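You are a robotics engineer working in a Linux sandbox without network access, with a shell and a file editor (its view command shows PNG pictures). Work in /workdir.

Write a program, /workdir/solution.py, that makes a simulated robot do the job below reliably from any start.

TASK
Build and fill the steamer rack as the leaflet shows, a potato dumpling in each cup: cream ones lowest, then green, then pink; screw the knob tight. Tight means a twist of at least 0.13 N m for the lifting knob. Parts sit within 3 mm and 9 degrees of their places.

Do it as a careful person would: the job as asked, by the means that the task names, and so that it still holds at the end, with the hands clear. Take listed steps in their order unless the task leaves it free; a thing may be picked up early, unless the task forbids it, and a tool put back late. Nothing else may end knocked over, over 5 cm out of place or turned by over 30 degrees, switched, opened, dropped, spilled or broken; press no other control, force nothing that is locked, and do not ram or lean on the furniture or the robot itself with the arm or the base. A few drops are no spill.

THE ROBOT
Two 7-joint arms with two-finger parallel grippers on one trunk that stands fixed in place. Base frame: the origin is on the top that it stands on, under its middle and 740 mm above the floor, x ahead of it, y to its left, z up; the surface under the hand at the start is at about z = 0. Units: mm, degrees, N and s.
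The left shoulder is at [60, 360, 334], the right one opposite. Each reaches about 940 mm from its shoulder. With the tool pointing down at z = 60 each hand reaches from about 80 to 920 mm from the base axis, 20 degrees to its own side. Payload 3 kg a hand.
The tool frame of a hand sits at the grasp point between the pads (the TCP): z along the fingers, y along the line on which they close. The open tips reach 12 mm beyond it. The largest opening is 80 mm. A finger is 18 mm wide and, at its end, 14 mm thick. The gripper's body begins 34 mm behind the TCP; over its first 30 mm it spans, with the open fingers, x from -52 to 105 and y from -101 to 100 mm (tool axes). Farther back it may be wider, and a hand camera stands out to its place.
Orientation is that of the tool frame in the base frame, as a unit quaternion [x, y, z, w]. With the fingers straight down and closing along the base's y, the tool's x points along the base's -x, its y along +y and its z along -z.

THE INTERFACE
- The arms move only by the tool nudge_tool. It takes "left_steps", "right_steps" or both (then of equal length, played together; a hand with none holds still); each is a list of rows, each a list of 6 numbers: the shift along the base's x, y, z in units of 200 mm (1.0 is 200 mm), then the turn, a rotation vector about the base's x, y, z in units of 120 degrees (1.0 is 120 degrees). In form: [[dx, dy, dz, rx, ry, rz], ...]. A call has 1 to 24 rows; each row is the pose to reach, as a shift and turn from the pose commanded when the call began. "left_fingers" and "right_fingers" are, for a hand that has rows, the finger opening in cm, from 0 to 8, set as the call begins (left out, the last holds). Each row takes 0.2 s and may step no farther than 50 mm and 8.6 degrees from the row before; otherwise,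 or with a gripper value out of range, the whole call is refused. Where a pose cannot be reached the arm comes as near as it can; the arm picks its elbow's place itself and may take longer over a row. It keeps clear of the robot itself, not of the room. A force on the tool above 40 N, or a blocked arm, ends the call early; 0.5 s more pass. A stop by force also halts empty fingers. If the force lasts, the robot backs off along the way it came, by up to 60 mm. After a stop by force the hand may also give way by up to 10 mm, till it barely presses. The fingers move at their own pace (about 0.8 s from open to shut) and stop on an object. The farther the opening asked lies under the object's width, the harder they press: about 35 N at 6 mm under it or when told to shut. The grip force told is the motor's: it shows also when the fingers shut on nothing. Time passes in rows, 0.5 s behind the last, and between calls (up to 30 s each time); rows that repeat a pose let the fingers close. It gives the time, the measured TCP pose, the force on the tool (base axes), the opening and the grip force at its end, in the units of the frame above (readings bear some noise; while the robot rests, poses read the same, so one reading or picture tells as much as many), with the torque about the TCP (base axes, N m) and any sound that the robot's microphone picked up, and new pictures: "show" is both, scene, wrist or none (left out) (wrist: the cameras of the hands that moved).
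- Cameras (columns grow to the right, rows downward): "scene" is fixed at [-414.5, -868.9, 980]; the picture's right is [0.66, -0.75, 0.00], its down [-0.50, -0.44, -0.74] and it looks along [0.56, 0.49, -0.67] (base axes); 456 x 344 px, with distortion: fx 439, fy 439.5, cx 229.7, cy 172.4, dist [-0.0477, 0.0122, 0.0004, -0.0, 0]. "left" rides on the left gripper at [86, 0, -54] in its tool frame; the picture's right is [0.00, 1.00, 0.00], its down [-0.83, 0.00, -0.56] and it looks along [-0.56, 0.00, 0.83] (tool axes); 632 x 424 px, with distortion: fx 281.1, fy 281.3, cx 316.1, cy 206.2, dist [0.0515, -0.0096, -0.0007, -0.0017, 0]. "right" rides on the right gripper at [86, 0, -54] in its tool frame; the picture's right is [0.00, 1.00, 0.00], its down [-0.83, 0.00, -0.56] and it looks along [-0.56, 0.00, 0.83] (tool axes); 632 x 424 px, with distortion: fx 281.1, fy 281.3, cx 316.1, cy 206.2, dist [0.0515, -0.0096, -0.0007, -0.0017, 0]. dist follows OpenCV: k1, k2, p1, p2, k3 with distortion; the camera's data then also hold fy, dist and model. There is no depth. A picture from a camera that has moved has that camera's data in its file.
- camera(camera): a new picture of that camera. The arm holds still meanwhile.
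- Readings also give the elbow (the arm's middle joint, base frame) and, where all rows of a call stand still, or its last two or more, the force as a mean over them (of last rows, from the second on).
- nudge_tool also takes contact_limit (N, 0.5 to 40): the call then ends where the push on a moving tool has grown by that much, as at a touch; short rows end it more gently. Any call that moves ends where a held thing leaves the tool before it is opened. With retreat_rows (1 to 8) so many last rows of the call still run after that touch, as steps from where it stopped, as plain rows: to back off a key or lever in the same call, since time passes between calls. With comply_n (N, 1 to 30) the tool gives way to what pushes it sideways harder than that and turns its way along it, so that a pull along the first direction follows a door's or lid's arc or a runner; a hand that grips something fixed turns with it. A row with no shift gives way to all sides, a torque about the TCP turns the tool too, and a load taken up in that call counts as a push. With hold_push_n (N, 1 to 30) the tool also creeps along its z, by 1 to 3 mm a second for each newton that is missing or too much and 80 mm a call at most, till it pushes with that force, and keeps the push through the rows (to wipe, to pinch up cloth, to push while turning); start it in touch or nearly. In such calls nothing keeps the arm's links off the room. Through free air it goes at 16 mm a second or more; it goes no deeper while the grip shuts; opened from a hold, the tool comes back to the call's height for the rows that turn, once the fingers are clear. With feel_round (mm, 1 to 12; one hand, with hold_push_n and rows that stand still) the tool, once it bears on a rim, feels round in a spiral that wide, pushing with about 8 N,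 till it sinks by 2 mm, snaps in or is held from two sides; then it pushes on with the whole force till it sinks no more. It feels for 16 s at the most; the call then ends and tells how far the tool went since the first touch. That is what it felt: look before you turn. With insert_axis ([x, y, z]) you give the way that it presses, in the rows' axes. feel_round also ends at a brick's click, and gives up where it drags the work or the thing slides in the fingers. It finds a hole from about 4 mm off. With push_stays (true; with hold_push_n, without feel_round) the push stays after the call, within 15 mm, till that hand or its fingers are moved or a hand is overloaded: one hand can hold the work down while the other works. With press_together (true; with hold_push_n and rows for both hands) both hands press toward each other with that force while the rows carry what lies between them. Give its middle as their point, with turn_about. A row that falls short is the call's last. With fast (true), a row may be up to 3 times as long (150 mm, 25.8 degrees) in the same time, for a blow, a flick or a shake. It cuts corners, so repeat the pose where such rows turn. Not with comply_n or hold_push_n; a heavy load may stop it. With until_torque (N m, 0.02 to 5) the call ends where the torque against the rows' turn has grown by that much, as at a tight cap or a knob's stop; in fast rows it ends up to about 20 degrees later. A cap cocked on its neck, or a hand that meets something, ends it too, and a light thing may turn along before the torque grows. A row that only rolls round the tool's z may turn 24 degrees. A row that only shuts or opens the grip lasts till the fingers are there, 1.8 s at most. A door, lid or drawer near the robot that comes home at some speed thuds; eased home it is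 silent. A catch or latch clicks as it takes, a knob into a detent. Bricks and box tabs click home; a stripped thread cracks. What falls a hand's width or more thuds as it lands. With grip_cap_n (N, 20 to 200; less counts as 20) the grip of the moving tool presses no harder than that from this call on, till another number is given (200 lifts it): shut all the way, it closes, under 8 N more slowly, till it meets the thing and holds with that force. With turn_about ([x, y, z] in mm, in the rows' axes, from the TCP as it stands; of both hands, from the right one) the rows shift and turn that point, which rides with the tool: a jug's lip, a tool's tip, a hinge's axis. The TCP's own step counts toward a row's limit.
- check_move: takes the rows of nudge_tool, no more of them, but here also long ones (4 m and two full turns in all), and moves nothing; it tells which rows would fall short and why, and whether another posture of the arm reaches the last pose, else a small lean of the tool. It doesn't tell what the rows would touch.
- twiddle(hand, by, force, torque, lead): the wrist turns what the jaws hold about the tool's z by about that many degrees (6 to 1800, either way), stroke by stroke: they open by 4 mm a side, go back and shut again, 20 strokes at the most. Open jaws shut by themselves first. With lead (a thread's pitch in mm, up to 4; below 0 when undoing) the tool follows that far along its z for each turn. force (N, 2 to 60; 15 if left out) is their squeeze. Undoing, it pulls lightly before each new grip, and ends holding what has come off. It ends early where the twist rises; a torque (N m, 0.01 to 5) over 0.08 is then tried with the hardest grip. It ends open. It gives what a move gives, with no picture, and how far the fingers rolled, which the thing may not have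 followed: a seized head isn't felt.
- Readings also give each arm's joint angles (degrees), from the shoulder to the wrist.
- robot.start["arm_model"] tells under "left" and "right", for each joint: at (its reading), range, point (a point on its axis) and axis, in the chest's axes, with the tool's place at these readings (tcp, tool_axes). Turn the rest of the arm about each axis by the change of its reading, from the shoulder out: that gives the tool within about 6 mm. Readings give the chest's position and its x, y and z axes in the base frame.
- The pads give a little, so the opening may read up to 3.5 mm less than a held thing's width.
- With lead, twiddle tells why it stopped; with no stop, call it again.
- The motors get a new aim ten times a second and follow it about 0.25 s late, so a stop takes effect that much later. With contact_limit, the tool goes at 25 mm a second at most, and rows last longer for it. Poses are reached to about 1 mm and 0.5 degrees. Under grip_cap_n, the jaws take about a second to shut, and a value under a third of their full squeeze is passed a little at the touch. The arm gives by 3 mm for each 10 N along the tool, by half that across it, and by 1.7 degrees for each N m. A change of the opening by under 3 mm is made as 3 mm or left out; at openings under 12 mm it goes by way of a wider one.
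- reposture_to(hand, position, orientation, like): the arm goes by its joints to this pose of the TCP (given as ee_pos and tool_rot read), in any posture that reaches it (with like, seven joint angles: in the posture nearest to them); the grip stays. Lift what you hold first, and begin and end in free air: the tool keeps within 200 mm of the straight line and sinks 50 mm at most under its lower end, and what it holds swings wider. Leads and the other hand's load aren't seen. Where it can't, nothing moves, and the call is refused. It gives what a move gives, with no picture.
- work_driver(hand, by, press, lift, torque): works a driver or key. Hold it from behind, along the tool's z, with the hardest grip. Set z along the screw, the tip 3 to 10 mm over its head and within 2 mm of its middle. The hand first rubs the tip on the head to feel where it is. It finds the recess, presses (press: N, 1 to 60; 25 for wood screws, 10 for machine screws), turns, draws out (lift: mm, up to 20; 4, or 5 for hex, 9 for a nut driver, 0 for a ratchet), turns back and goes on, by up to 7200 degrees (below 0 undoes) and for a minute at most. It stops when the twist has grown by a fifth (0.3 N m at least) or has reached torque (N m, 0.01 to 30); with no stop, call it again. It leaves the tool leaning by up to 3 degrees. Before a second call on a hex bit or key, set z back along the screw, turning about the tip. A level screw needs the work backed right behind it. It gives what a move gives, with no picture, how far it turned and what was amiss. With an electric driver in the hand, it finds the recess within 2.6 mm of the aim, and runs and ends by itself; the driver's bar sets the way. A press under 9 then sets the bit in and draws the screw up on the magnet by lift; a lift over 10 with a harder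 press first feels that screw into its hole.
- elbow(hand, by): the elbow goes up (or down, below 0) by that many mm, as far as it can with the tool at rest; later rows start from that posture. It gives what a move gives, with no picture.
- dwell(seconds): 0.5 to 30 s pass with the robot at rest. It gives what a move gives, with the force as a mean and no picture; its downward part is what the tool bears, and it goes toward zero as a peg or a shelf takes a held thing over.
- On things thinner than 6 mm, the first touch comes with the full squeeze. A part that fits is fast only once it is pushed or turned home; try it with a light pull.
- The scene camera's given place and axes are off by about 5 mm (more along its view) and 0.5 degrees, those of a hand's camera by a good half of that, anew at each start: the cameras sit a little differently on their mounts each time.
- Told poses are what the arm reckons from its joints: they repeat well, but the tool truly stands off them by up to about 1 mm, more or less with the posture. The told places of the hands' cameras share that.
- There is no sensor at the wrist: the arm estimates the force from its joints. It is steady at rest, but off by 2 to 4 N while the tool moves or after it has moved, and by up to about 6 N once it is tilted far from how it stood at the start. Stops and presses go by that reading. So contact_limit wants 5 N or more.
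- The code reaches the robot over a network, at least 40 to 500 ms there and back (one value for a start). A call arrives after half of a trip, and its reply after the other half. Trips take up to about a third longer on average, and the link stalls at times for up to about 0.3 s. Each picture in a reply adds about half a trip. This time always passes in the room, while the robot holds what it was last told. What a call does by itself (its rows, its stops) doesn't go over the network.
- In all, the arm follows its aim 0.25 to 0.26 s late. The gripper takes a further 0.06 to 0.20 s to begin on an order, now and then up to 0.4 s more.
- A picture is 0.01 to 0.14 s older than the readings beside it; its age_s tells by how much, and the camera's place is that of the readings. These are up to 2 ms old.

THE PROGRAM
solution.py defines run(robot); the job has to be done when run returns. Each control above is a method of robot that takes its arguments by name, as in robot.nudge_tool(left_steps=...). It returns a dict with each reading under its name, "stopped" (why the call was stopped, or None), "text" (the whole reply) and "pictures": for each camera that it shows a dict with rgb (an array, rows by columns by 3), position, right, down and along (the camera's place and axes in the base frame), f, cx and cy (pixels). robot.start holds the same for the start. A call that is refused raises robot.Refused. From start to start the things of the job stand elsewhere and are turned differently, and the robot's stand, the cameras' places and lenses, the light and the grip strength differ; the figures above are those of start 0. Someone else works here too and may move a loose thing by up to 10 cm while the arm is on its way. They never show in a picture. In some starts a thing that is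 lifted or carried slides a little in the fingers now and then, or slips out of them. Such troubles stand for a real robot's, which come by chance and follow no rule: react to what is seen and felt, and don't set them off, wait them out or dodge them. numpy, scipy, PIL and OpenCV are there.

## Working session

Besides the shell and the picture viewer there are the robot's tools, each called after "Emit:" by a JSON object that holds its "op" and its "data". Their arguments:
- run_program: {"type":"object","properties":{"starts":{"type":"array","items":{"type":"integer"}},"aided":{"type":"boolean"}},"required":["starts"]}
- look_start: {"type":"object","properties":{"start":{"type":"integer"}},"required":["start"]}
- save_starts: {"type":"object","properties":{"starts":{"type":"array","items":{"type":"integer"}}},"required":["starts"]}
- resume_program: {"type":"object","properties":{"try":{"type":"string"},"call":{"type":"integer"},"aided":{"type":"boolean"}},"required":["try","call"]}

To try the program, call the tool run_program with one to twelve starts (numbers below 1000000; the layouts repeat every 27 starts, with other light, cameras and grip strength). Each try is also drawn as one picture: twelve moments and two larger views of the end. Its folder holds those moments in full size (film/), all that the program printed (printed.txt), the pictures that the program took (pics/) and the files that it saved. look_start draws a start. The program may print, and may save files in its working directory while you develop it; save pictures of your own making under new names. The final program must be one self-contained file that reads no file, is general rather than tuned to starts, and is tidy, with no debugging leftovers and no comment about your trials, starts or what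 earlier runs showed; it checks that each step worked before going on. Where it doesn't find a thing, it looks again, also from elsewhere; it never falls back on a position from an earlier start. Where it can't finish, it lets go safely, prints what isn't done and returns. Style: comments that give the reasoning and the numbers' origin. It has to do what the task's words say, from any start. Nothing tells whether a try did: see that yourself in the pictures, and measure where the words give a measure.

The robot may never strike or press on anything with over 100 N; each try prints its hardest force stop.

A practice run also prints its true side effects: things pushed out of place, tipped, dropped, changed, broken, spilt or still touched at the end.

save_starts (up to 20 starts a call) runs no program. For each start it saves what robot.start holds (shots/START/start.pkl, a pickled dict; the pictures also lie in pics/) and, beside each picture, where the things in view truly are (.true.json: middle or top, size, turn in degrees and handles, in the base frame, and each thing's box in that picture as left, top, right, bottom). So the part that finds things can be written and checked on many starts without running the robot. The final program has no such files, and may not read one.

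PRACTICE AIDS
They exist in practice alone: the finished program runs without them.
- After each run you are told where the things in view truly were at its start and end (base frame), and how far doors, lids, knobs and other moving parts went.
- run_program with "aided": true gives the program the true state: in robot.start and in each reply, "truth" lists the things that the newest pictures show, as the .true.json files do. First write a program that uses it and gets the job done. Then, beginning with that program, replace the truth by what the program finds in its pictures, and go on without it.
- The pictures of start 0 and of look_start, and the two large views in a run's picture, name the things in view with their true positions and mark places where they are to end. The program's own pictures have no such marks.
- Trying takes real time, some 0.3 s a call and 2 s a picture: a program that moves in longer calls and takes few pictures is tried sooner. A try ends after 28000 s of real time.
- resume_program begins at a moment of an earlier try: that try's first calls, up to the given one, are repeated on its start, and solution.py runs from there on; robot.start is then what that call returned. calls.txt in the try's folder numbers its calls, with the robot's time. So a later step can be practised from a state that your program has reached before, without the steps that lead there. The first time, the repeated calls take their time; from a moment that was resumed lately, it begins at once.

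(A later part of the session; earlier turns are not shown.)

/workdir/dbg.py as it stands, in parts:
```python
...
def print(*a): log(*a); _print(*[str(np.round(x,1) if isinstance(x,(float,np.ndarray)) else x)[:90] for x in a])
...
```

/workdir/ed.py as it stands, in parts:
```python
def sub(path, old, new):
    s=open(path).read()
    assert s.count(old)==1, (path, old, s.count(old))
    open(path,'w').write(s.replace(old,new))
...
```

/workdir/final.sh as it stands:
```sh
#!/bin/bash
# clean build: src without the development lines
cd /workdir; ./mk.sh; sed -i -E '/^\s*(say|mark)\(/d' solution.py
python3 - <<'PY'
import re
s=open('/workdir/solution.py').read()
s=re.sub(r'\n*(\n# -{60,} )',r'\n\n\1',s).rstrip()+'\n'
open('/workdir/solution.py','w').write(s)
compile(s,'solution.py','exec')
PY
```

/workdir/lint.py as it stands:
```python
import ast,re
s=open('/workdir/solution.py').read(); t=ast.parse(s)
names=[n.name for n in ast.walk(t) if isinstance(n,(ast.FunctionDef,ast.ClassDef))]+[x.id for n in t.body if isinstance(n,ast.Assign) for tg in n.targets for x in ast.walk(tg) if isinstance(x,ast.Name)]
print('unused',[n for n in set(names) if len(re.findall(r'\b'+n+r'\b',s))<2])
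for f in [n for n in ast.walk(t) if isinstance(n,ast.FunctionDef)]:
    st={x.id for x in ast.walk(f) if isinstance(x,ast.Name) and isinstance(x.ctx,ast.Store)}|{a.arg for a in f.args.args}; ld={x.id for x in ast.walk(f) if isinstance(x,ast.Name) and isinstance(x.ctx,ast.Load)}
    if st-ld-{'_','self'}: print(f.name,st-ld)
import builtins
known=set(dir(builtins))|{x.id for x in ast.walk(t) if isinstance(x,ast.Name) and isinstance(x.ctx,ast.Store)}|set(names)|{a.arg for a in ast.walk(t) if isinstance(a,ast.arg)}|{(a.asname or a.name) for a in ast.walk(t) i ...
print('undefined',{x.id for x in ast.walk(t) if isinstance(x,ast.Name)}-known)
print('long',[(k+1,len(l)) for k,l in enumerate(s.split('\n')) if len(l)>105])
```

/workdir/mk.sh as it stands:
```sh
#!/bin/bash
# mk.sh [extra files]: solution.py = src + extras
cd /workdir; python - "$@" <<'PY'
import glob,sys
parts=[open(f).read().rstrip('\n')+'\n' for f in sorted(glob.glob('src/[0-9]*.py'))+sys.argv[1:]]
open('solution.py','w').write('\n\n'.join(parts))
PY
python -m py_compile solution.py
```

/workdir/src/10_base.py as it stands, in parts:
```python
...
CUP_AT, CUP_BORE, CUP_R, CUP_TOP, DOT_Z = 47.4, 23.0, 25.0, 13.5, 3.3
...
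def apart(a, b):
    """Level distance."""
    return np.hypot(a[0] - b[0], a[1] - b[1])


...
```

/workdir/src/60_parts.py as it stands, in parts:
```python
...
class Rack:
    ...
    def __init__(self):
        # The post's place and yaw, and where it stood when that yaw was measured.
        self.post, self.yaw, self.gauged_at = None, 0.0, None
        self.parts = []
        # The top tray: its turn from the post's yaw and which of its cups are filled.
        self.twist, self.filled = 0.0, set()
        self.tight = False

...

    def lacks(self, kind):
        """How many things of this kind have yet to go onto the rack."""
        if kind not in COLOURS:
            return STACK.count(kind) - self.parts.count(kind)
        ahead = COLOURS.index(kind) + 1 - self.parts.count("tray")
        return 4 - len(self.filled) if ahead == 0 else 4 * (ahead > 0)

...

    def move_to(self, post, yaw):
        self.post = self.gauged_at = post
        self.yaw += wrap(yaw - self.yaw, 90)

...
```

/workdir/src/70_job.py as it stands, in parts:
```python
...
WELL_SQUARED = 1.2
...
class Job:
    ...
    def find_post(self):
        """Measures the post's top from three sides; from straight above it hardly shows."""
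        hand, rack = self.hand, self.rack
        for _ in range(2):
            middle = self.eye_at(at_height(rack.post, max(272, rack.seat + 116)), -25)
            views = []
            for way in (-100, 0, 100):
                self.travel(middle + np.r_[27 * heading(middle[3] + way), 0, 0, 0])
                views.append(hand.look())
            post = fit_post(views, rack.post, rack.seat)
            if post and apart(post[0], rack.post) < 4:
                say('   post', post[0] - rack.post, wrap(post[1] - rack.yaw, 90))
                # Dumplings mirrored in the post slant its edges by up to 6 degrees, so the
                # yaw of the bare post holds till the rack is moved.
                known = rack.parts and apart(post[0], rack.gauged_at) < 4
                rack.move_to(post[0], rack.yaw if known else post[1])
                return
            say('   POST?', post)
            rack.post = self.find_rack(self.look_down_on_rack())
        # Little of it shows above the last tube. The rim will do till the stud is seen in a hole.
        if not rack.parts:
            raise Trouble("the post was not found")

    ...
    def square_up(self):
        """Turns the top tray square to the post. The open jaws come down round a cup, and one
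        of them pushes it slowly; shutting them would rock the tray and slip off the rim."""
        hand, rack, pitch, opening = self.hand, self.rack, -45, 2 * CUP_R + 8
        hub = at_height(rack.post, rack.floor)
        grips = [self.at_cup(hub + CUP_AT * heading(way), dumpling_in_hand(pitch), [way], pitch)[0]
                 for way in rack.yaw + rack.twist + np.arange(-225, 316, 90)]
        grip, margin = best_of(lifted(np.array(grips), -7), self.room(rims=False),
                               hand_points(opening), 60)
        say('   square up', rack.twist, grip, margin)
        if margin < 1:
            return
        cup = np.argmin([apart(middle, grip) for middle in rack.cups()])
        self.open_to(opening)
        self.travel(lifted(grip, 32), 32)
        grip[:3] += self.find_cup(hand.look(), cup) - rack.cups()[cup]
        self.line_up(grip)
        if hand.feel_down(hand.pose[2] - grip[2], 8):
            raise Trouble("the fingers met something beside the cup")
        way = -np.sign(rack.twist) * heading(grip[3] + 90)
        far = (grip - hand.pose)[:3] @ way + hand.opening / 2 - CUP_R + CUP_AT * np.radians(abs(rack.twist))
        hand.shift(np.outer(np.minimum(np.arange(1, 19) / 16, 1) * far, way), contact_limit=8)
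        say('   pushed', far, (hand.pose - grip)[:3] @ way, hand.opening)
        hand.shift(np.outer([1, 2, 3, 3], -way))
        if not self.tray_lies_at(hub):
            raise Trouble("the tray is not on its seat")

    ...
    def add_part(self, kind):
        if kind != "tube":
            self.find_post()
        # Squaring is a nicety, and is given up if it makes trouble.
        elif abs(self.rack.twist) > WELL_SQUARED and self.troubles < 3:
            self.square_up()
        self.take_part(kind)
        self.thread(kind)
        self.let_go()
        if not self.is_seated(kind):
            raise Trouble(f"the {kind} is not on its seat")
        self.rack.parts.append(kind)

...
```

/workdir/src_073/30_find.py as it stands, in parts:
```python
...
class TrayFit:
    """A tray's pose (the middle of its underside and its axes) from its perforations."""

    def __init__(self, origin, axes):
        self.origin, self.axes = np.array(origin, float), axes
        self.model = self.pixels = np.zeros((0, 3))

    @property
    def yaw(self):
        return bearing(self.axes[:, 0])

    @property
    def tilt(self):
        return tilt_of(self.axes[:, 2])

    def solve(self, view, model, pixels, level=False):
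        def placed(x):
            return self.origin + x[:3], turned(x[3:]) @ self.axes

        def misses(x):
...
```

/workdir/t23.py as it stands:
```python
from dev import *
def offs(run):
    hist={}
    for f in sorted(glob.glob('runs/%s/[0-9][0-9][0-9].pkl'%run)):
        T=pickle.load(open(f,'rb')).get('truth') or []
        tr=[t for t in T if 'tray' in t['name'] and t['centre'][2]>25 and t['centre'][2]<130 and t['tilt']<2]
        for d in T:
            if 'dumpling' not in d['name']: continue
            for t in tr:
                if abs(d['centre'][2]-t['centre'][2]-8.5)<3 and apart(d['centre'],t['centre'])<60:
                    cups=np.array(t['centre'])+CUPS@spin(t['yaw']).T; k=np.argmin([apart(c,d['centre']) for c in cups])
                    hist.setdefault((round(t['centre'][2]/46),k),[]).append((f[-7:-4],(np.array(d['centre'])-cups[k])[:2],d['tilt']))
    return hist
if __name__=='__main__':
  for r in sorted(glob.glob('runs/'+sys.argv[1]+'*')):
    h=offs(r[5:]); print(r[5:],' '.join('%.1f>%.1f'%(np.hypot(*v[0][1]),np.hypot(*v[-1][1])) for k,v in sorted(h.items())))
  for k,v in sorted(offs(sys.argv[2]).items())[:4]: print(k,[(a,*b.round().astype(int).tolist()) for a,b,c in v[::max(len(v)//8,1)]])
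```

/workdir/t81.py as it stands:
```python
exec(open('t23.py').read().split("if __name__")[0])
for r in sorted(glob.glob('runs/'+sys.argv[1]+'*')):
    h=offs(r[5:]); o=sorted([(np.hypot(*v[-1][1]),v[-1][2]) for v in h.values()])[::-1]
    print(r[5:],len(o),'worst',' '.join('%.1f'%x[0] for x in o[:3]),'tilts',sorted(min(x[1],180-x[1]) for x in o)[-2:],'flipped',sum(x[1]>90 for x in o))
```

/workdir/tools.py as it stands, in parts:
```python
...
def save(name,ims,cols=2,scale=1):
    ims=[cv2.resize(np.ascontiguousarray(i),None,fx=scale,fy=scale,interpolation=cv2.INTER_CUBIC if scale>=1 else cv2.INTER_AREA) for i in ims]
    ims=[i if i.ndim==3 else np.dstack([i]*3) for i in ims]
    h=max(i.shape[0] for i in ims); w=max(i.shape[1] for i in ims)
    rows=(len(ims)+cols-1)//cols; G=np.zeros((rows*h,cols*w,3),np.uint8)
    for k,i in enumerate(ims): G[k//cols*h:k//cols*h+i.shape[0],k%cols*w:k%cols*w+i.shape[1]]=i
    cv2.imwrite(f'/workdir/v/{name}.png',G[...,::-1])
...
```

```bash
cd /workdir && cat > e15.py <<'EOF'
from ed import *
sub(P,'''        # The post's place and yaw, and where it stood when that yaw was measured.
''','''        # The post's place and yaw, and where it stood when that yaw was known for sure.
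''')
sub(P,'''    def lacks(self, kind):''','''    @property
    def gauged(self):
        return self.gauged_at is not None and apart(self.post, self.gauged_at) < 4

    def lacks(self, kind):''')
sub(P,'''    def move_to(self, post, yaw):
        self.post = self.gauged_at = post
''','''    def move_to(self, post, yaw, sure=True):
        self.post, self.gauged_at = post, post if sure else None
''')
sub(J,'''                known = rack.parts and apart(post[0], rack.gauged_at) < 4
                rack.move_to(post[0], rack.yaw if known else post[1])
''','''                rack.post = post[0]
                if not (rack.parts and rack.gauged):
                    rack.move_to(*post, sure=len(rack.parts) < 2)
''')
sub(J,'''        elif abs(self.rack.twist) > WELL_SQUARED and self.troubles < 3:''','''        elif abs(self.rack.twist) > WELL_SQUARED and self.rack.gauged and self.troubles < 3:''')
sub(J,'''        far = (grip - hand.pose)[:3] @ way + hand.opening / 2 - CUP_R + CUP_AT * np.radians(abs(rack.twist))
''','''        slack = (grip - hand.pose)[:3] @ way + hand.opening / 2 - CUP_R
        far = slack + CUP_AT * np.radians(abs(rack.twist))
''')
EOF
python3 e15.py; grep -n "def fit_post" -A32 src/30_find.py | tail -14; ./final.sh; python3 lint.py; cat runs/073_start301/printed.txt | cut -c1-150 | head -40
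```

```text
624-        yaws = yaw + np.arange(-3, 3.1, 0.5)
625-    # The long, clear edges that face a camera give the truest yaw.
626-    along = np.linspace(-3.6, 3.6, 15)
627-    for _ in range(2):
628-        slants = []
629-        for view, side in product(views, yaw + np.arange(4) * 90):
630-            if abs(wrap(bearing(view.eye - centre) - side)) < 68:
631-                edge = (at_height(centre, POST_SHOULDER - 1) + (POST_HALF - 0.1) * heading(side)
632-                        + along[:, None] * heading(side + 90))
633-                found, met = edge_points(view, -view.light, edge, heading(np.full(15, side)), 0.9)
634-                if met.sum() > 11:
635-                    slants.append(-np.polyfit(along[met], (found - centre) @ heading(side), 1)[0])
636-        yaw += np.degrees(np.median(slants)) if slants else 0
637-    return centre, yaw
unused []
undefined set()
long []
Looking again: the tray is not where it was
Looking again: there is no room to take the tray
Looking again: there is no room to take the tray
Looking again: there is no room to take the tray
Looking again: there is no room to take the tray
Looking again: there is no room to take the tray
Looking again: there is no room to take the tray
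Looking again: there is no room to take the tray
Looking again: there is no room to take the tray
Looking again: there is no room to take the tray
Looking again: there is no room to take the tray
Looking again: there is no room to take the tray
Not done: the leaflet's steps from the tray on.
```

```bash
cd /workdir && cp -r src src_078 && ./mk.sh dbg.py && tail -5 solution.py
```

```text
_note0=Hand.note
def _note(self,reply):
    self.grip=reply[self.side+"_grasp_force"]; self.force=np.array(reply[self.side+"_wrist_force"])
    return _note0(self,reply)
Hand.note=_note
```

Emit:
{"op": "run_program", "data": {"starts": [301,200,201,202,203,204], "aided": true}}

```text
start 301: the program ran to its end; ended at 1363 s after 811 calls; force stops 0; side effects: none; picture: runs/078_start301/film.png
truly, at the start (base frame, mm): steamer foot middle [338.0, -215.0, 94.0], turned -77.0 degrees; plain dumpling middle [261.0, -599.0, 25.0], turned -76.0 degrees; plain dumpling middle [400.0, -563.0, 25.0], turned -76.0 degrees; plain dumpling middle [331.0, -581.0, 25.0], turned -76.0 degrees; plain dumpling middle [227.0, -467.0, 25.0], turned -76.0 degrees; steamer tray middle [275.0, -20.0, 9.0], turned -82.0 degrees; spacer tube middle [180.0, -158.0, 14.0], turned -94.0 degrees; spinach dumpling middle [383.0, -497.0, 25.0], turned -76.0 degrees; spinach dumpling middle [349.0, -366.0, 25.0], turned -76.0 degrees; spinach dumpling middle [244.0, -533.0, 25.0], turned -76.0 degrees; spinach dumpling middle [314.0, -515.0, 25.0], turned -76.0 degrees; steamer tray middle [465.0, -17.0, 9.0], turned -100.0 degrees; spacer tube middle [223.0, -156.0, 14.0], turned -100.0 degrees; beet dumpling middle [297.0, -449.0, 25.0], turned -76.0 degrees; beet dumpling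 middle [366.0, -431.0, 25.0], turned -76.0 degrees; beet dumpling middle [210.0, -402.0, 25.0], turned -76.0 degrees
truly, at the end (base frame, mm): steamer foot middle [389.0, -199.0, 94.0], turned -65.0 degrees; plain dumpling middle [404.0, -156.0, 41.0], turned -25.0 degrees; plain dumpling middle [344.0, -185.0, 41.0], turned 43.0 degrees; steamer tray middle [389.0, -199.0, 79.0], turned -155.0 degrees; spinach dumpling middle [404.0, -155.0, 87.0], turned -46.0 degrees; spinach dumpling middle [345.0, -184.0, 87.0], turned 6.0 degrees; steamer tray middle [388.0, -199.0, 33.0], turned -154.0 degrees; beet dumpling middle [404.0, -154.0, 133.0], turned -26.0 degrees; beet dumpling middle [372.0, -244.0, 133.0], turned -142.0 degrees; beet dumpling middle [344.0, -184.0, 133.0], turned 48.0 degrees; steamer tray middle [388.0, -199.0, 125.0], turned -64.0 degrees; drip cover middle [388.0, -199.0, 169.0], turned -64.0 degrees; lifting knob middle [389.0, -199.0, 190.0], turned 151.0 degrees; steamer leaflet middle [698.0, -146.0, 133.0], turned -88.0 degrees

start 200: the program ran to its end; ended at 1700 s after 810 calls; force stops 0; side effects: none; picture: runs/078_start200/film.png
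truly, at the start (base frame, mm): steamer foot middle [333.0, -199.0, 94.0], turned -94.0 degrees; plain dumpling middle [241.0, -617.0, 25.0], turned -89.0 degrees; plain dumpling middle [385.0, -615.0, 25.0], turned -89.0 degrees; plain dumpling middle [313.0, -616.0, 25.0], turned -89.0 degrees; plain dumpling middle [239.0, -481.0, 25.0], turned -89.0 degrees; spinach dumpling middle [384.0, -547.0, 25.0], turned -89.0 degrees; spinach dumpling middle [383.0, -411.0, 25.0], turned -89.0 degrees; spinach dumpling middle [240.0, -549.0, 25.0], turned -89.0 degrees; spinach dumpling middle [312.0, -548.0, 25.0], turned -89.0 degrees; steamer tray middle [454.0, -18.0, 9.0], turned -94.0 degrees; beet dumpling middle [311.0, -480.0, 25.0], turned -89.0 degrees; beet dumpling middle [383.0, -479.0, 25.0], turned -89.0 degrees; beet dumpling middle [239.0, -413.0, 25.0], turned -89.0 degrees; beet dumpling middle [311.0, -412.0, 25.0], turned -89.0 degrees; steamer tray middle [201.0, 190.0, 9.0], turned -49.0 degrees; spacer tube middle [223.0, -308.0, 14.0], turned -124.0 degrees
truly, at the end (base frame, mm): plain dumpling middle [349.0, -239.0, 41.0], turned -135.0 degrees; steamer tray middle [363.0, -194.0, 79.0], turned -151.0 degrees; spinach dumpling middle [349.0, -239.0, 87.0], turned -137.0 degrees; steamer tray middle [363.0, -194.0, 33.0], turned -151.0 degrees; beet dumpling middle [318.0, -181.0, 133.0], turned 20.0 degrees; beet dumpling middle [349.0, -238.0, 133.0], turned -137.0 degrees; steamer tray middle [363.0, -194.0, 125.0], turned -61.0 degrees; drip cover middle [363.0, -194.0, 169.0], turned -61.0 degrees; lifting knob middle [362.0, -194.0, 190.0], turned -129.0 degrees; steamer leaflet middle [689.0, -290.0, 133.0], turned -90.0 degrees

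start 201: the program ran to its end; ended at 1908 s after 1028 calls; force stops 0; side effects: none; picture: runs/078_start201/film.png
truly, at the start (base frame, mm): steamer foot middle [378.0, -217.0, 94.0], turned -78.0 degrees; plain dumpling middle [227.0, -615.0, 25.0], turned -85.0 degrees; plain dumpling middle [370.0, -601.0, 25.0], turned -85.0 degrees; plain dumpling middle [298.0, -608.0, 25.0], turned -85.0 degrees; plain dumpling middle [214.0, -479.0, 25.0], turned -85.0 degrees; steamer tray middle [276.0, -30.0, 9.0], turned -84.0 degrees; spacer tube middle [244.0, -161.0, 14.0], turned -82.0 degrees; spinach dumpling middle [364.0, -533.0, 25.0], turned -85.0 degrees; spinach dumpling middle [351.0, -398.0, 25.0], turned -85.0 degrees; spinach dumpling middle [220.0, -547.0, 25.0], turned -85.0 degrees; spinach dumpling middle [292.0, -540.0, 25.0], turned -85.0 degrees; steamer tray middle [491.0, -21.0, 9.0], turned -102.0 degrees; spacer tube middle [188.0, -165.0, 14.0], turned -98.0 degrees; beet dumpling middle [285.0, -472.0, 25.0], turned -85.0 degrees; beet dumpling middle [357.0, -466.0, 25.0], turned -85.0 degrees; beet dumpling middle [207.0, -412.0, 25.0], turned -85.0 degrees
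truly, at the end (base frame, mm): steamer tray middle [398.0, -217.0, 33.0], turned -157.0 degrees; steamer tray middle [398.0, -217.0, 125.0], turned -67.0 degrees; drip cover middle [398.0, -217.0, 169.0], turned -66.0 degrees; lifting knob middle [398.0, -217.0, 190.0], turned -140.0 degrees; steamer leaflet middle [703.0, -111.0, 133.0], turned -92.0 degrees
Looking again: the cream dumpling is not in the fingers as it was
Looking again: a move was cut short: the arm touched something

start 202: the program ran to its end; ended at 1561 s after 810 calls; force stops 0; side effects: none; picture: runs/078_start202/film.png
truly, at the start (base frame, mm): steamer foot middle [345.0, -219.0, 94.0], turned -113.0 degrees; plain dumpling middle [255.0, -600.0, 25.0], turned -87.0 degrees; plain dumpling middle [399.0, -592.0, 25.0], turned -87.0 degrees; plain dumpling middle [327.0, -596.0, 25.0], turned -87.0 degrees; plain dumpling middle [248.0, -464.0, 25.0], turned -87.0 degrees; steamer tray middle [248.0, -20.0, 9.0], turned -82.0 degrees; spacer tube middle [167.0, -185.0, 14.0], turned -59.0 degrees; spinach dumpling middle [395.0, -524.0, 25.0], turned -87.0 degrees; spinach dumpling middle [388.0, -389.0, 25.0], turned -87.0 degrees; spinach dumpling middle [252.0, -532.0, 25.0], turned -87.0 degrees; spinach dumpling middle [323.0, -528.0, 25.0], turned -87.0 degrees; steamer tray middle [436.0, -8.0, 9.0], turned -94.0 degrees; spacer tube middle [213.0, -154.0, 14.0], turned -95.0 degrees; beet dumpling middle [320.0, -460.0, 25.0], turned -87.0 degrees; beet dumpling middle [392.0, -456.0, 25.0], turned -87.0 degrees; beet dumpling middle [244.0, -396.0, 25.0], turned -87.0 degrees
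truly, at the end (base frame, mm): steamer foot middle [387.0, -200.0, 94.0], turned -154.0 degrees; plain dumpling middle [343.0, -185.0, 41.0], turned 42.0 degrees; steamer tray middle [387.0, -200.0, 79.0], turned -64.0 degrees; spinach dumpling middle [342.0, -185.0, 87.0], turned 16.0 degrees; steamer tray middle [387.0, -200.0, 33.0], turned -154.0 degrees; beet dumpling middle [343.0, -186.0, 133.0], turned 12.0 degrees; steamer tray middle [387.0, -200.0, 125.0], turned -64.0 degrees; drip cover middle [387.0, -200.0, 169.0], turned -154.0 degrees; lifting knob middle [387.0, -200.0, 190.0], turned -159.0 degrees; steamer leaflet middle [672.0, -201.0, 133.0], turned -92.0 degrees

start 203: the program ran to its end; ended at 1402 s after 800 calls; force stops 0; side effects: none; picture: runs/078_start203/film.png
truly, at the start (base frame, mm): steamer foot middle [350.0, -215.0, 94.0], turned -62.0 degrees; plain dumpling middle [254.0, -621.0, 25.0], turned -69.0 degrees; plain dumpling middle [388.0, -569.0, 25.0], turned -69.0 degrees; plain dumpling middle [321.0, -595.0, 25.0], turned -69.0 degrees; plain dumpling middle [205.0, -495.0, 25.0], turned -69.0 degrees; steamer tray middle [263.0, -23.0, 9.0], turned -93.0 degrees; spacer tube middle [164.0, -220.0, 14.0], turned -118.0 degrees; spinach dumpling middle [363.0, -505.0, 25.0], turned -69.0 degrees; spinach dumpling middle [314.0, -379.0, 25.0], turned -69.0 degrees; spinach dumpling middle [229.0, -558.0, 25.0], turned -69.0 degrees; spinach dumpling middle [296.0, -532.0, 25.0], turned -69.0 degrees; steamer tray middle [476.0, -12.0, 9.0], turned -95.0 degrees; spacer tube middle [200.0, -137.0, 14.0], turned -111.0 degrees; beet dumpling middle [272.0, -469.0, 25.0], turned -69.0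 degrees; beet dumpling middle [339.0, -442.0, 25.0], turned -69.0 degrees; beet dumpling middle [180.0, -432.0, 25.0], turned -69.0 degrees
truly, at the end (base frame, mm): steamer foot middle [388.0, -199.0, 94.0], turned -64.0 degrees; plain dumpling middle [345.0, -184.0, 41.0], turned 58.0 degrees; steamer tray middle [388.0, -199.0, 79.0], turned -154.0 degrees; spinach dumpling middle [344.0, -184.0, 87.0], turned 59.0 degrees; steamer tray middle [388.0, -199.0, 33.0], turned -154.0 degrees; beet dumpling middle [345.0, -184.0, 133.0], turned 48.0 degrees; beet dumpling middle [403.0, -155.0, 133.0], turned -20.0 degrees; steamer tray middle [388.0, -199.0, 125.0], turned -64.0 degrees; drip cover middle [388.0, -199.0, 169.0], turned -155.0 degrees; lifting knob middle [388.0, -199.0, 190.0], turned -99.0 degrees; steamer leaflet middle [706.0, -219.0, 133.0], turned -92.0 degrees

start 204: the program ran to its end; ended at 1583 s after 854 calls; force stops 0; side effects: none; picture: runs/078_start204/film.png
truly, at the start (base frame, mm): steamer foot middle [377.0, -229.0, 94.0], turned -108.0 degrees; plain dumpling middle [250.0, -588.0, 25.0], turned -89.0 degrees; plain dumpling middle [394.0, -584.0, 25.0], turned -89.0 degrees; plain dumpling middle [322.0, -586.0, 25.0], turned -89.0 degrees; plain dumpling middle [247.0, -452.0, 25.0], turned -89.0 degrees; steamer tray middle [267.0, -16.0, 9.0], turned -86.0 degrees; spacer tube middle [178.0, -161.0, 14.0], turned -118.0 degrees; spinach dumpling middle [393.0, -516.0, 25.0], turned -89.0 degrees; spinach dumpling middle [390.0, -380.0, 25.0], turned -89.0 degrees; spinach dumpling middle [249.0, -520.0, 25.0], turned -89.0 degrees; spinach dumpling middle [321.0, -518.0, 25.0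], turned -89.0 degrees; steamer tray middle [460.0, -10.0, 9.0], turned -104.0 degrees; spacer tube middle [258.0, -197.0, 14.0], turned -89.0 degrees; beet dumpling middle [319.0, -450.0, 25.0], turned -89.0 degrees; beet dumpling middle [391.0, -448.0, 25.0], turned -89.0 degrees; beet dumpling middle [246.0, -384.0, 25.0], turned -89.0 degrees
truly, at the end (base frame, mm): steamer foot middle [389.0, -201.0, 94.0], turned -64.0 degrees; plain dumpling middle [345.0, -187.0, 41.0], turned 45.0 degrees; plain dumpling middle [373.0, -245.0, 41.0], turned -112.0 degrees; steamer tray middle [389.0, -201.0, 79.0], turned -154.0 degrees; spinach dumpling middle [344.0, -186.0, 87.0], turned -19.0 degrees; spinach dumpling middle [374.0, -244.0, 87.0], turned -115.0 degrees; steamer tray middle [389.0, -201.0, 33.0], turned -154.0 degrees; beet dumpling middle [344.0, -187.0, 133.0], turned 14.0 degrees; beet dumpling middle [373.0, -245.0, 133.0], turned -144.0 degrees; beet dumpling middle [433.0, -216.0, 133.0], turned -84.0 degrees; steamer tray middle [389.0, -201.0, 125.0], turned -63.0 degrees; drip cover middle [389.0, -201.0, 169.0], turned -151.0 degrees; lifting knob middle [389.0, -201.0, 190.0], turned -162.0 degrees; steamer leaflet middle [699.0, -95.0, 133.0], turned -89.0 degrees
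Looking again: the knob is not where it seemed to be
```

```bash
cd /workdir; for r in runs/078_start*; do echo "== $r"; grep -E "square up|pushed|seated|drag|Looking|stand |  ! " $r/log.txt | grep -v "twiddle" | sed "s/  */ /g" | cut -c1-170 | head -24; done; python3 t81.py 078 2>&1 | tail -10 | cut -c1-200
```

```text
== runs/078_start200
 stand [ 333.21 -198.15 0. ] [ 361.74 -192.74 0. ] 33.53 32.94 [ 333.21 -198.15 168. 85.47 0. 0. ] 5.95
 seated [ 0.07 -0.68 0.24] 0.02 0.13
 seated [0.09 0.08 0.13] -0.14 0.05
 seated [-0.21 -0.06 0.11] -0.07 0.03
== runs/078_start201
 stand [ 377.75 -216.12 0. ] [ 395.98 -217.38 0. ] 11.81 40.09 [ 377.75 -216.12 168. 11.19 0. 0. ] 8.0
 seated [ 0.12 0.15 -0.16] -0.54 0.05
 ! 249 nudge_tool 428.2 {'heard': 'thud'}
Looking again: the cream dumpling is not in the fingers as it was
 ! 367 nudge_tool 638.1 {'the right forearm leant on something, up to 5 N': ''}
Looking again: a move was cut short: the arm touched something
 ! 369 nudge_tool 640.0 {'the right forearm leant on something, up to 5 N': ''}
 seated [ 0.71 -0.38 -0.55] -0.59 0.15
 seated [ 0.06 0.24 -0.24] -0.46 0.08
== runs/078_start202
 stand [ 345.14 -218.68 0. ] [ 388.06 -199.99 0. ] -38.61 34.39 [ 345.14 -218.68 168. 64.61 0. 0. ] 5.86
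 seated [ 0.47 0.11 -0.03] -0.16 0.18
 seated [ 0.14 0.81 -0.08] 0.16 0.05
 seated [ 0.03 -0.28 -0.05] -0.01 0.15
== runs/078_start203
 stand [ 350.03 -215.05 0. ] [ 388.06 -199.99 0. ] -2.37 35.57 [ 350.03 -215.05 168. 28.37 0. 0. ] 6.11
 seated [-0.3 -0.48 0.19] 0.09 0.13
 seated [-0.3 0.08 0.36] -0.31 0.09
 seated [-0.36 -0.19 0.2 ] -0.07 0.09
== runs/078_start204
 stand [ 376.32 -229.56 0. ] [ 388.06 -199.99 0. ] 43.63 27.18 [ 376.32 -229.56 168. 72.37 0. 0. ] 7.9
Looking again: the knob is not where it seemed to be
 seated
 seated [-0.06 -0.29 0.1 ] -0.0 0.13
 seated [ 0.14 -0.25 0.05] -0.09 0.12
 seated [-0.17 -0.1 0.09] 0.19 0.07
== runs/078_start301
 stand [ 337.3 -215.21 0. ] [ 388.06 -199.99 0. ] 12.22 33.15 [ 337.3 -215.21 168. 13.78 0. 0. ] 5.97
 seated [-0.54 -0.42 0.24] -0.16 0.08
 seated [-0.46 -0.3 0.13] -0.32 0.04
 seated [-0.67 0.19 0.04] 0.14 0.06
078_start200 12 worst 1.9 1.8 1.4 tilts [0, 0] flipped 0
078_start201 11 worst 2.0 1.2 1.0 tilts [0, 0] flipped 0
078_start202 8 worst 1.4 1.3 0.9 tilts [0, 0] flipped 0
078_start203 8 worst 1.9 1.0 1.0 tilts [0, 0] flipped 0
078_start204 8 worst 1.9 1.6 1.0 tilts [0, 0] flipped 0
078_start301 8 worst 1.9 1.8 1.6 tilts [0, 0] flipped 0
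```

```bash
cd /workdir && grep -n -B14 -A16 "forearm" runs/078_start201/log.txt | sed "s/  */ /g" | cut -c1-170 | head -50; awk '$1>=362 && $1<=372' runs/078_start201/arm.txt | cut -c1-230; grep "^# " runs/078_start301/log.txt | sed -n 12,20p; wc -l runs/073_start301/calls.txt; ls runs/073_start301/pics | sed -n '100,125p' | tr '\n' ' '
```

```text
78- in cup 0 135 [-0.2 0.25 13.5 ] 1.0 0.5 057
79- in cup 2 135 [ 0.57 0.18 13.5 ] 1.0 0.62 058
80- lumps knob 0.8 0.99 [ 514. -482. 0.]
81-# 8 cream call 282 pic 61 t 467.1 cpu 37
82- inspected cream [ 492.53 -253.75 19.4 ] [ 0.42 2.22 -6.6 ] 54.57 3.4 062 063 064
83- inspected knob [ 514.02 -481.47 13.54] [ 0.02 0.53 -2.46] 0.0 2.99 065 066 067
84- inspected cream [ 492.52 -253.41 19.63] [-0. 0.34 3.63] 51.78 2.88 068 069 070
85- regrip cream [ 492.52 -253.41 0. ] [-0.36 -0.7 0.62] [ 491.96 -253.44 25.43 182.89 20. 0. ] 3.87
86- grip [ 491.96 -253.44 25.43 182.89 20. 0. ] [-0.06 -0.06 -0.13] 34.7 1.0
87- aside [ 500. -360. 0.] 71.28 [ 499.44 -360.83 24.91 60. 35. 0. ] 11.0
88-# 9 cream call 335 pic 70 t 573.9 cpu 44
89- inspected cream [ 502.45 -358.37 19.4 ] [2.47 1.43 3.4 ] 59.25 3.58 071 072 073
90- inspected cream [ 502.39 -358.14 19.34] [-0.06 0.23 3.34] 121.65 3.51 074 075 076
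91- regrip cream [ 502.39 -358.14 0. ] [-0.58 0.62 0.52] [ 502.51 -358.27 23.95 -47.2 5. 0. ] 6.0
92: ! 367 nudge_tool 638.1 {'the right forearm leant on something, up to 5 N': ''}
93-Looking again: a move was cut short: the arm touched something
94-# 10 cream call 367 pic 76 t 638.1 cpu 49
95: ! 369 nudge_tool 640.0 {'the right forearm leant on something, up to 5 N': ''}
96- post [0.1 0. 0. ] -0.46
97- cups {0, 2} {0, 2} []
98- in cup 0 135 [-0.06 0.11 13.5 ] 1.0 0.49 081
99- in cup 2 135 [ 0.25 -0.12 13.5 ] 1.0 0.65 082
100- lumps knob 0.8 0.99 [ 516. -484. 0.]
101-# 11 cream call 399 pic 85 t 677.0 cpu 54
102- inspected cream [ 502.42 -358.29 19.46] [-0.95 -0.5 3.46] 59.82 3.5 086 087 088
103- inspected knob [ 514.09 -481.4 13.37] [-1.91 2.6 -2.63] 0.0 3.01 089 090 091
104- inspected cream [ 502.52 -358.26 19.51] [0.1 0.03 3.51] 58.46 3.56 092 093 094
105- regrip cream [ 502.52 -358.26 0. ] [-0.55 0.65 0.52] [ 502.91 -358.72 25.89 129.99 -25. 0. ] 4.27
106- grip [ 502.91 -358.72 25.89 129.99 -25. 0. ] [-0.21 0.52 0.61] 35.9 2.8
107- aside [ 500. -360. 0.] 71.28 [ 497.07 -365.5 18.38 60. 33. 0. ] 11.0
108-# 12 cream call 453 pic 94 t 784.0 cpu 60
109- inspected cream [ 499.85 -360.19 15.03] [-0.08 -0.17 -0.97] 178.94 3.66 095 096 097
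110- margins [6.38 7.42]
111- plan 1 [ 499.85 -360.19 0. ] [ 499.38 -360.23 22.39 5. -15. 0. ] [ 354.05 -199.3 52.62 120. -15. 0. ]
362.000 624.600 499.400 -355.600 96.500 -0.354 0.935 0.005 0.022 17.200 10.000 -15.000 150.000 12.600 18.600 -50.800 194.100 -341.000 631.100 45.600 0.100 -2.000 2.200 0.600
363.000 628.100 503.200 -358.400 95.400 0.399 0.916 -0.016 0.038 41.400 13.100 -37.000 149.800 14.100 17.200 39.100 195.000 -307.000 626.900 45.600 0.200 -1.000 0.000 0.700
364.000 629.500 502.100 -358.000 55.400 0.399 0.916 -0.018 0.042 33.800 20.300 -26.800 148.300 24.400 11.500 31.900 229.000 -291.900 605.100 45.600 0.000 2.300 0.900 2.300
365.000 631.000 502.100 -358.000 55.400 0.403 0.914 -0.018 0.041 34.000 20.300 -27.000 148.300 24.400 11.600 32.400 228.900 -290.900 605.000 36.700 0.000 1.100 0.800 1.600
366.000 632.600 502.700 -358.700 46.500 0.399 0.916 -0.018 0.042 31.700 21.800 -24.400 147.700 26.000 10.400 30.600 237.000 -290.900 598.900 36.700 0.000 -0.400 0.800 0.100
367.000 638.100 503.000 -358.800 25.000 0.399 0.916 -0.018 0.042 27.000 25.500 -19.000 146.300 29.200 7.600 28.100 256.000 -290.000 586.000 37.100 2.000 -1.200 2.500 3.400
369.000 640.000 503.000 -358.600 24.000 0.399 0.916 -0.015 0.038 25.900 25.500 -18.100 146.100 29.700 7.700 27.400 257.200 -293.100 584.900 46.000 0.000 0.600 2.000 2.600
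371.000 643.500 472.900 -294.800 307.000 0.090 0.994 0.006 -0.069 58.300 -24.500 -47.200 138.500 -15.600 67.000 32.600 69.100 -460.000 645.200 46.000 0.000 -1.100 -0.900 3.200
372.000 646.400 422.500 -180.900 307.400 -0.444 0.852 -0.125 -0.247 78.400 -6.500 -45.000 125.600 -14.900 90.000 -16.100 122.000 -350.100 655.100 46.000 0.000 0.400 -2.000 2.000
# 11 green call 414 pic 84 t 627.4 cpu 46
# 12 green call 440 pic 89 t 667.1 cpu 50
# 13 green call 467 pic 94 t 707.7 cpu 53
# 14 tray call 512 pic 104 t 770.4 cpu 56
# 15 tube call 554 pic 114 t 824.7 cpu 58
# 16 pink call 579 pic 120 t 864.1 cpu 59
# 17 pink call 605 pic 125 t 905.4 cpu 64
# 18 pink call 636 pic 130 t 950.2 cpu 67
# 19 pink call 662 pic 135 t 989.7 cpu 70
1200 runs/073_start301/calls.txt
1088_right.png 1091_right.json 1091_right.png 1095_right.json 1095_right.png 1098_right.json 1098_right.png 1101_right.json 1101_right.png 1104_right.json 1104_right.png 1107_right.json 1107_right.png 1111_right.json 1111_right.png 1114_right.json 1114_right.png 1119_right.json 1119_right.png 1124_right.json 1124_right.png 1127_right.json 1127_right.png 1130_right.json 1130_right.png 1133_right.json 
```

```bash
cd /workdir && cat > solution.py <<'EOF'
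from PIL import Image
def run(robot):
    r = robot.camera(camera="scene")
    Image.fromarray(r["pictures"]["scene"]["rgb"]).resize((1368,1032),Image.LANCZOS).save("moment.png")
    print(robot.start["text"][:900])
EOF
grep -n "def margins_of" -B62 -A40 src/40_room.py | cut -c1-130 | head -150
```

```text
96-        # The bases of both arms, and the foot and the pole of the mast between them.
97-        robot = [[60, -360, 85, 400], [60, 360, 95, 700], [0, 0, 85, 125], [-10, 0, 30, 900]]
98-        self.columns = np.array([*robot, *columns], float)
99-        self.leaflet, self.shunned = leaflet, shunned
100-
101-    def gap(self, points, enough, own_base=True):
102-        """Each point's distance from the nearest obstacle but the table, up to `enough`."""
103-        gap = np.minimum(BACK_WALL - points[:, 0], float(enough))
104-        low, high = points.min(0) - enough, points.max(0) + enough
105-        for x, y, radius, top in self.columns[0 if own_base else 1:]:
106-            if top > low[2] and low[0] - radius < x < high[0] + radius \
107-                    and low[1] - radius < y < high[1] + radius:
108-                side, over = np.hypot(points[:, 0] - x, points[:, 1] - y) - radius, points[:, 2] - top
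109-                gap = np.minimum(gap, np.where((side > 0) & (over > 0), np.hypot(side, over),
110-                                               np.maximum(side, over)))
111-        if self.leaflet is not None:
112-            # It leans back by 30 degrees or more and is under 300 mm high.
113-            middle, back, half = self.leaflet
114-            behind, along = (points - middle) @ back, (points - middle) @ np.cross(UP, back)
115-            gap = np.minimum(gap, np.max([0.5 * points[:, 2] - 0.87 * behind, abs(along) - half,
116-                                          points[:, 2] - 300], 0))
117-        return gap
118-
119-    def outlines(self):
120-        """Each obstacle as points round it, as far as it lies under a surveying camera."""
121-        for x, y, radius, top in self.columns:
122-            yield np.vstack([ring(radius + 2, z, 24) for z in (0, min(top, 250))]) + [x, y, 0]
123-        if self.leaflet is not None:
124-            middle, back, half = self.leaflet
125-            yield np.array([middle + behind * back + side * (half + 6) * np.cross(UP, back) + z * UP
126-                            for behind, z in ((-6, 0), (150, 260), (250, 0)) for side in (1, -1)])
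127-
128-    def clearance(self, poses, points, enough=12.0):
129-        """For each pose, the least gap of these points of the tool's frame and of the forearm;
130-        far below zero where the arm does not reach."""
131-        out = np.full(len(poses), -99.0)
132-        if not len(poses):
133-            return out
134-        spare, elbows, wrists, sides = posture(poses)
135-        for k in np.flatnonzero(spare > 0.5):
136-            axes = axes_of(poses[k])
137-            # Wrist and forearm as balls of 62 mm; the side piece stands out to 130 mm.
138-            neck = poses[k, :3] - np.outer([190, 230], axes[:, 2])
139-            forearm = np.linspace(wrists[k], elbows[k], 9)[:5]
140-            links = np.vstack([neck, forearm, forearm + 35 * sides[k], forearm + 70 * sides[k]])
141-            # Where the wrist is sideways is less sure than where the hand is, so its gap counts less.
142-            arm = (self.gap(links, 62 + 4 * enough, own_base=False).min() - 62) / 4
143-            out[k] = min(arm, links[:, 2].min() - 62,
144-                         self.gap(points @ axes.T + poses[k, :3], enough).min())
145-        return out
146-
147-
148-YAWS = np.arange(-170, 270, 5.0)
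149-
150-
151-def poses_for(point, held, yaws, pitch):
152-    """The poses at these yaws that bring the tool frame's point `held` to `point`."""
153-    poses = np.array([pose(point, yaw, pitch) for yaw in yaws])
154-    poses[:, :3] -= axes_of(poses) @ held
155-    return poses
156-
157-
158:def margins_of(poses, room, points, rise, enough=12.0):
159-    """Each pose's margin: the lesser of the clearance in mm and the degrees that the joints
160-    have to spare, there and up to `rise` above it. And the sum of the two."""
161-    spare = np.min([posture(lifted(poses, dz))[0] for dz in np.linspace(0, rise, 4)], 0)
162-    clearance = np.full(len(poses), -99.0)
163-    clearance[spare > 0] = room.clearance(poses[spare > 0], points, enough)
164-    margin = np.minimum(clearance, spare)
165-    # A pose like one that has failed is tried again only where nothing else will do.
166-    for failed in room.shunned:
167-        alike = (abs(poses - failed) < [20, 20, 70, 18, 8, 20]).all(1)
168-        margin[alike] = np.minimum(margin[alike], 2.1 + margin[alike] / 100)
169-    return margin, clearance + spare
170-
171-
172-def best_of(poses, room, points, rise, enough=12.0):
173-    """The pose with the widest margin, and that margin."""
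174-    margin, both = margins_of(poses, room, points, rise, enough)
175-    turn = poses[:, 3] - bearing(poses[:, :3] - SHOULDER)
176-    best = np.argmax(margin + both / 8 - abs(turn - 30) / 150)
177-    return poses[best], margin[best]
```

Emit:
{"op": "resume_program", "data": {"try": "078_start201", "call": 367}}

```text
start 201: the program ran to its end; ended at 639 s after 1 calls; force stops 0; side effects: steam plain1 is still touched; steam foot is still touched; picture: runs/079_start201/film.png
truly, at the start (base frame, mm): steamer foot middle [378.0, -217.0, 94.0], turned -78.0 degrees; plain dumpling middle [227.0, -615.0, 25.0], turned -85.0 degrees; plain dumpling middle [370.0, -601.0, 25.0], turned -85.0 degrees; plain dumpling middle [298.0, -608.0, 25.0], turned -85.0 degrees; plain dumpling middle [214.0, -479.0, 25.0], turned -85.0 degrees; steamer tray middle [276.0, -30.0, 9.0], turned -84.0 degrees; spacer tube middle [244.0, -161.0, 14.0], turned -82.0 degrees; spinach dumpling middle [364.0, -533.0, 25.0], turned -85.0 degrees; spinach dumpling middle [351.0, -398.0, 25.0], turned -85.0 degrees; spinach dumpling middle [220.0, -547.0, 25.0], turned -85.0 degrees; spinach dumpling middle [292.0, -540.0, 25.0], turned -85.0 degrees; steamer tray middle [491.0, -21.0, 9.0], turned -102.0 degrees; spacer tube middle [188.0, -165.0, 14.0], turned -98.0 degrees; beet dumpling middle [285.0, -472.0, 25.0], turned -85.0 degrees; beet dumpling middle [357.0, -466.0, 25.0], turned -85.0 degrees; beet dumpling middle [207.0, -412.0, 25.0], turned -85.0 degrees
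truly, at the end (base frame, mm): plain dumpling middle [503.0, -358.0, 19.0], turned 89.0 degrees; plain dumpling middle [214.0, -479.0, 25.0], turned -85.0 degrees; steamer tray middle [276.0, -30.0, 9.0], turned -84.0 degrees; spacer tube middle [244.0, -161.0, 14.0], turned -82.0 degrees; spinach dumpling middle [366.0, -535.0, 25.0], turned -84.0 degrees; spinach dumpling middle [351.0, -398.0, 25.0], turned -85.0 degrees; spinach dumpling middle [220.0, -547.0, 25.0], turned -85.0 degrees; spinach dumpling middle [292.0, -540.0, 25.0], turned -85.0 degrees; steamer tray middle [398.0, -217.0, 33.0], turned -157.0 degrees; spacer tube middle [188.0, -165.0, 14.0], turned -98.0 degrees; beet dumpling middle [285.0, -472.0, 25.0], turned -85.0 degrees; beet dumpling middle [351.0, -456.0, 25.0], turned -82.0 degrees; beet dumpling middle [279.0, -405.0, 25.0], turned -85.0 degrees; steamer tray middle [231.0, 182.0, 9.0], turned -75.0 degrees; drip cover middle [509.0, 159.0, 7.0], turned -74.0 degrees; lifting knob middle [514.0, -482.0, 14.0], turned -131.0 degrees
t: 638.1
left_ee_pos: [380.1, 480.1, 499.7]
left_tool_rot: [0.0, 1.0, 0.0, 0.0]
left_wrist_force: [0.8, 0.7, 0.5]
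left_moment: [-0.03, 0.14, -0.06]
left_width: 80.0
left_grasp_force: 0.0
left_joint angles: [14.8, -43.2, -23.3, 129.1, -15.7, 91.7, -3.1]
left_elbow: [-88.0, 433.1, 616.0]
right_ee_pos: [503.1, -358.4, 25.1]
right_tool_rot: [0.399, 0.916, -0.018, 0.042]
right_wrist_force: [-1.2, 2.5, 3.4]
right_moment: [-0.12, -0.16, 0.08]
right_width: 37.1
right_grasp_force: 1.7
right_joint angles: [27.0, 25.5, -19.0, 146.3, 29.2, 7.6, 28.1]
right_elbow: [256.1, -290.1, 585.9]
right joints allow a turn about the tool's z of: [120.0, -310.0]
the right forearm leant on something, up to 5 N
chest position: [-0.0, -0.0, 334.0]
chest axes: [[1.0, 0.0, 0.0001], [0.0, 1.0, -0.0001], [-0.0001, 0.0001, 1.0]]
```

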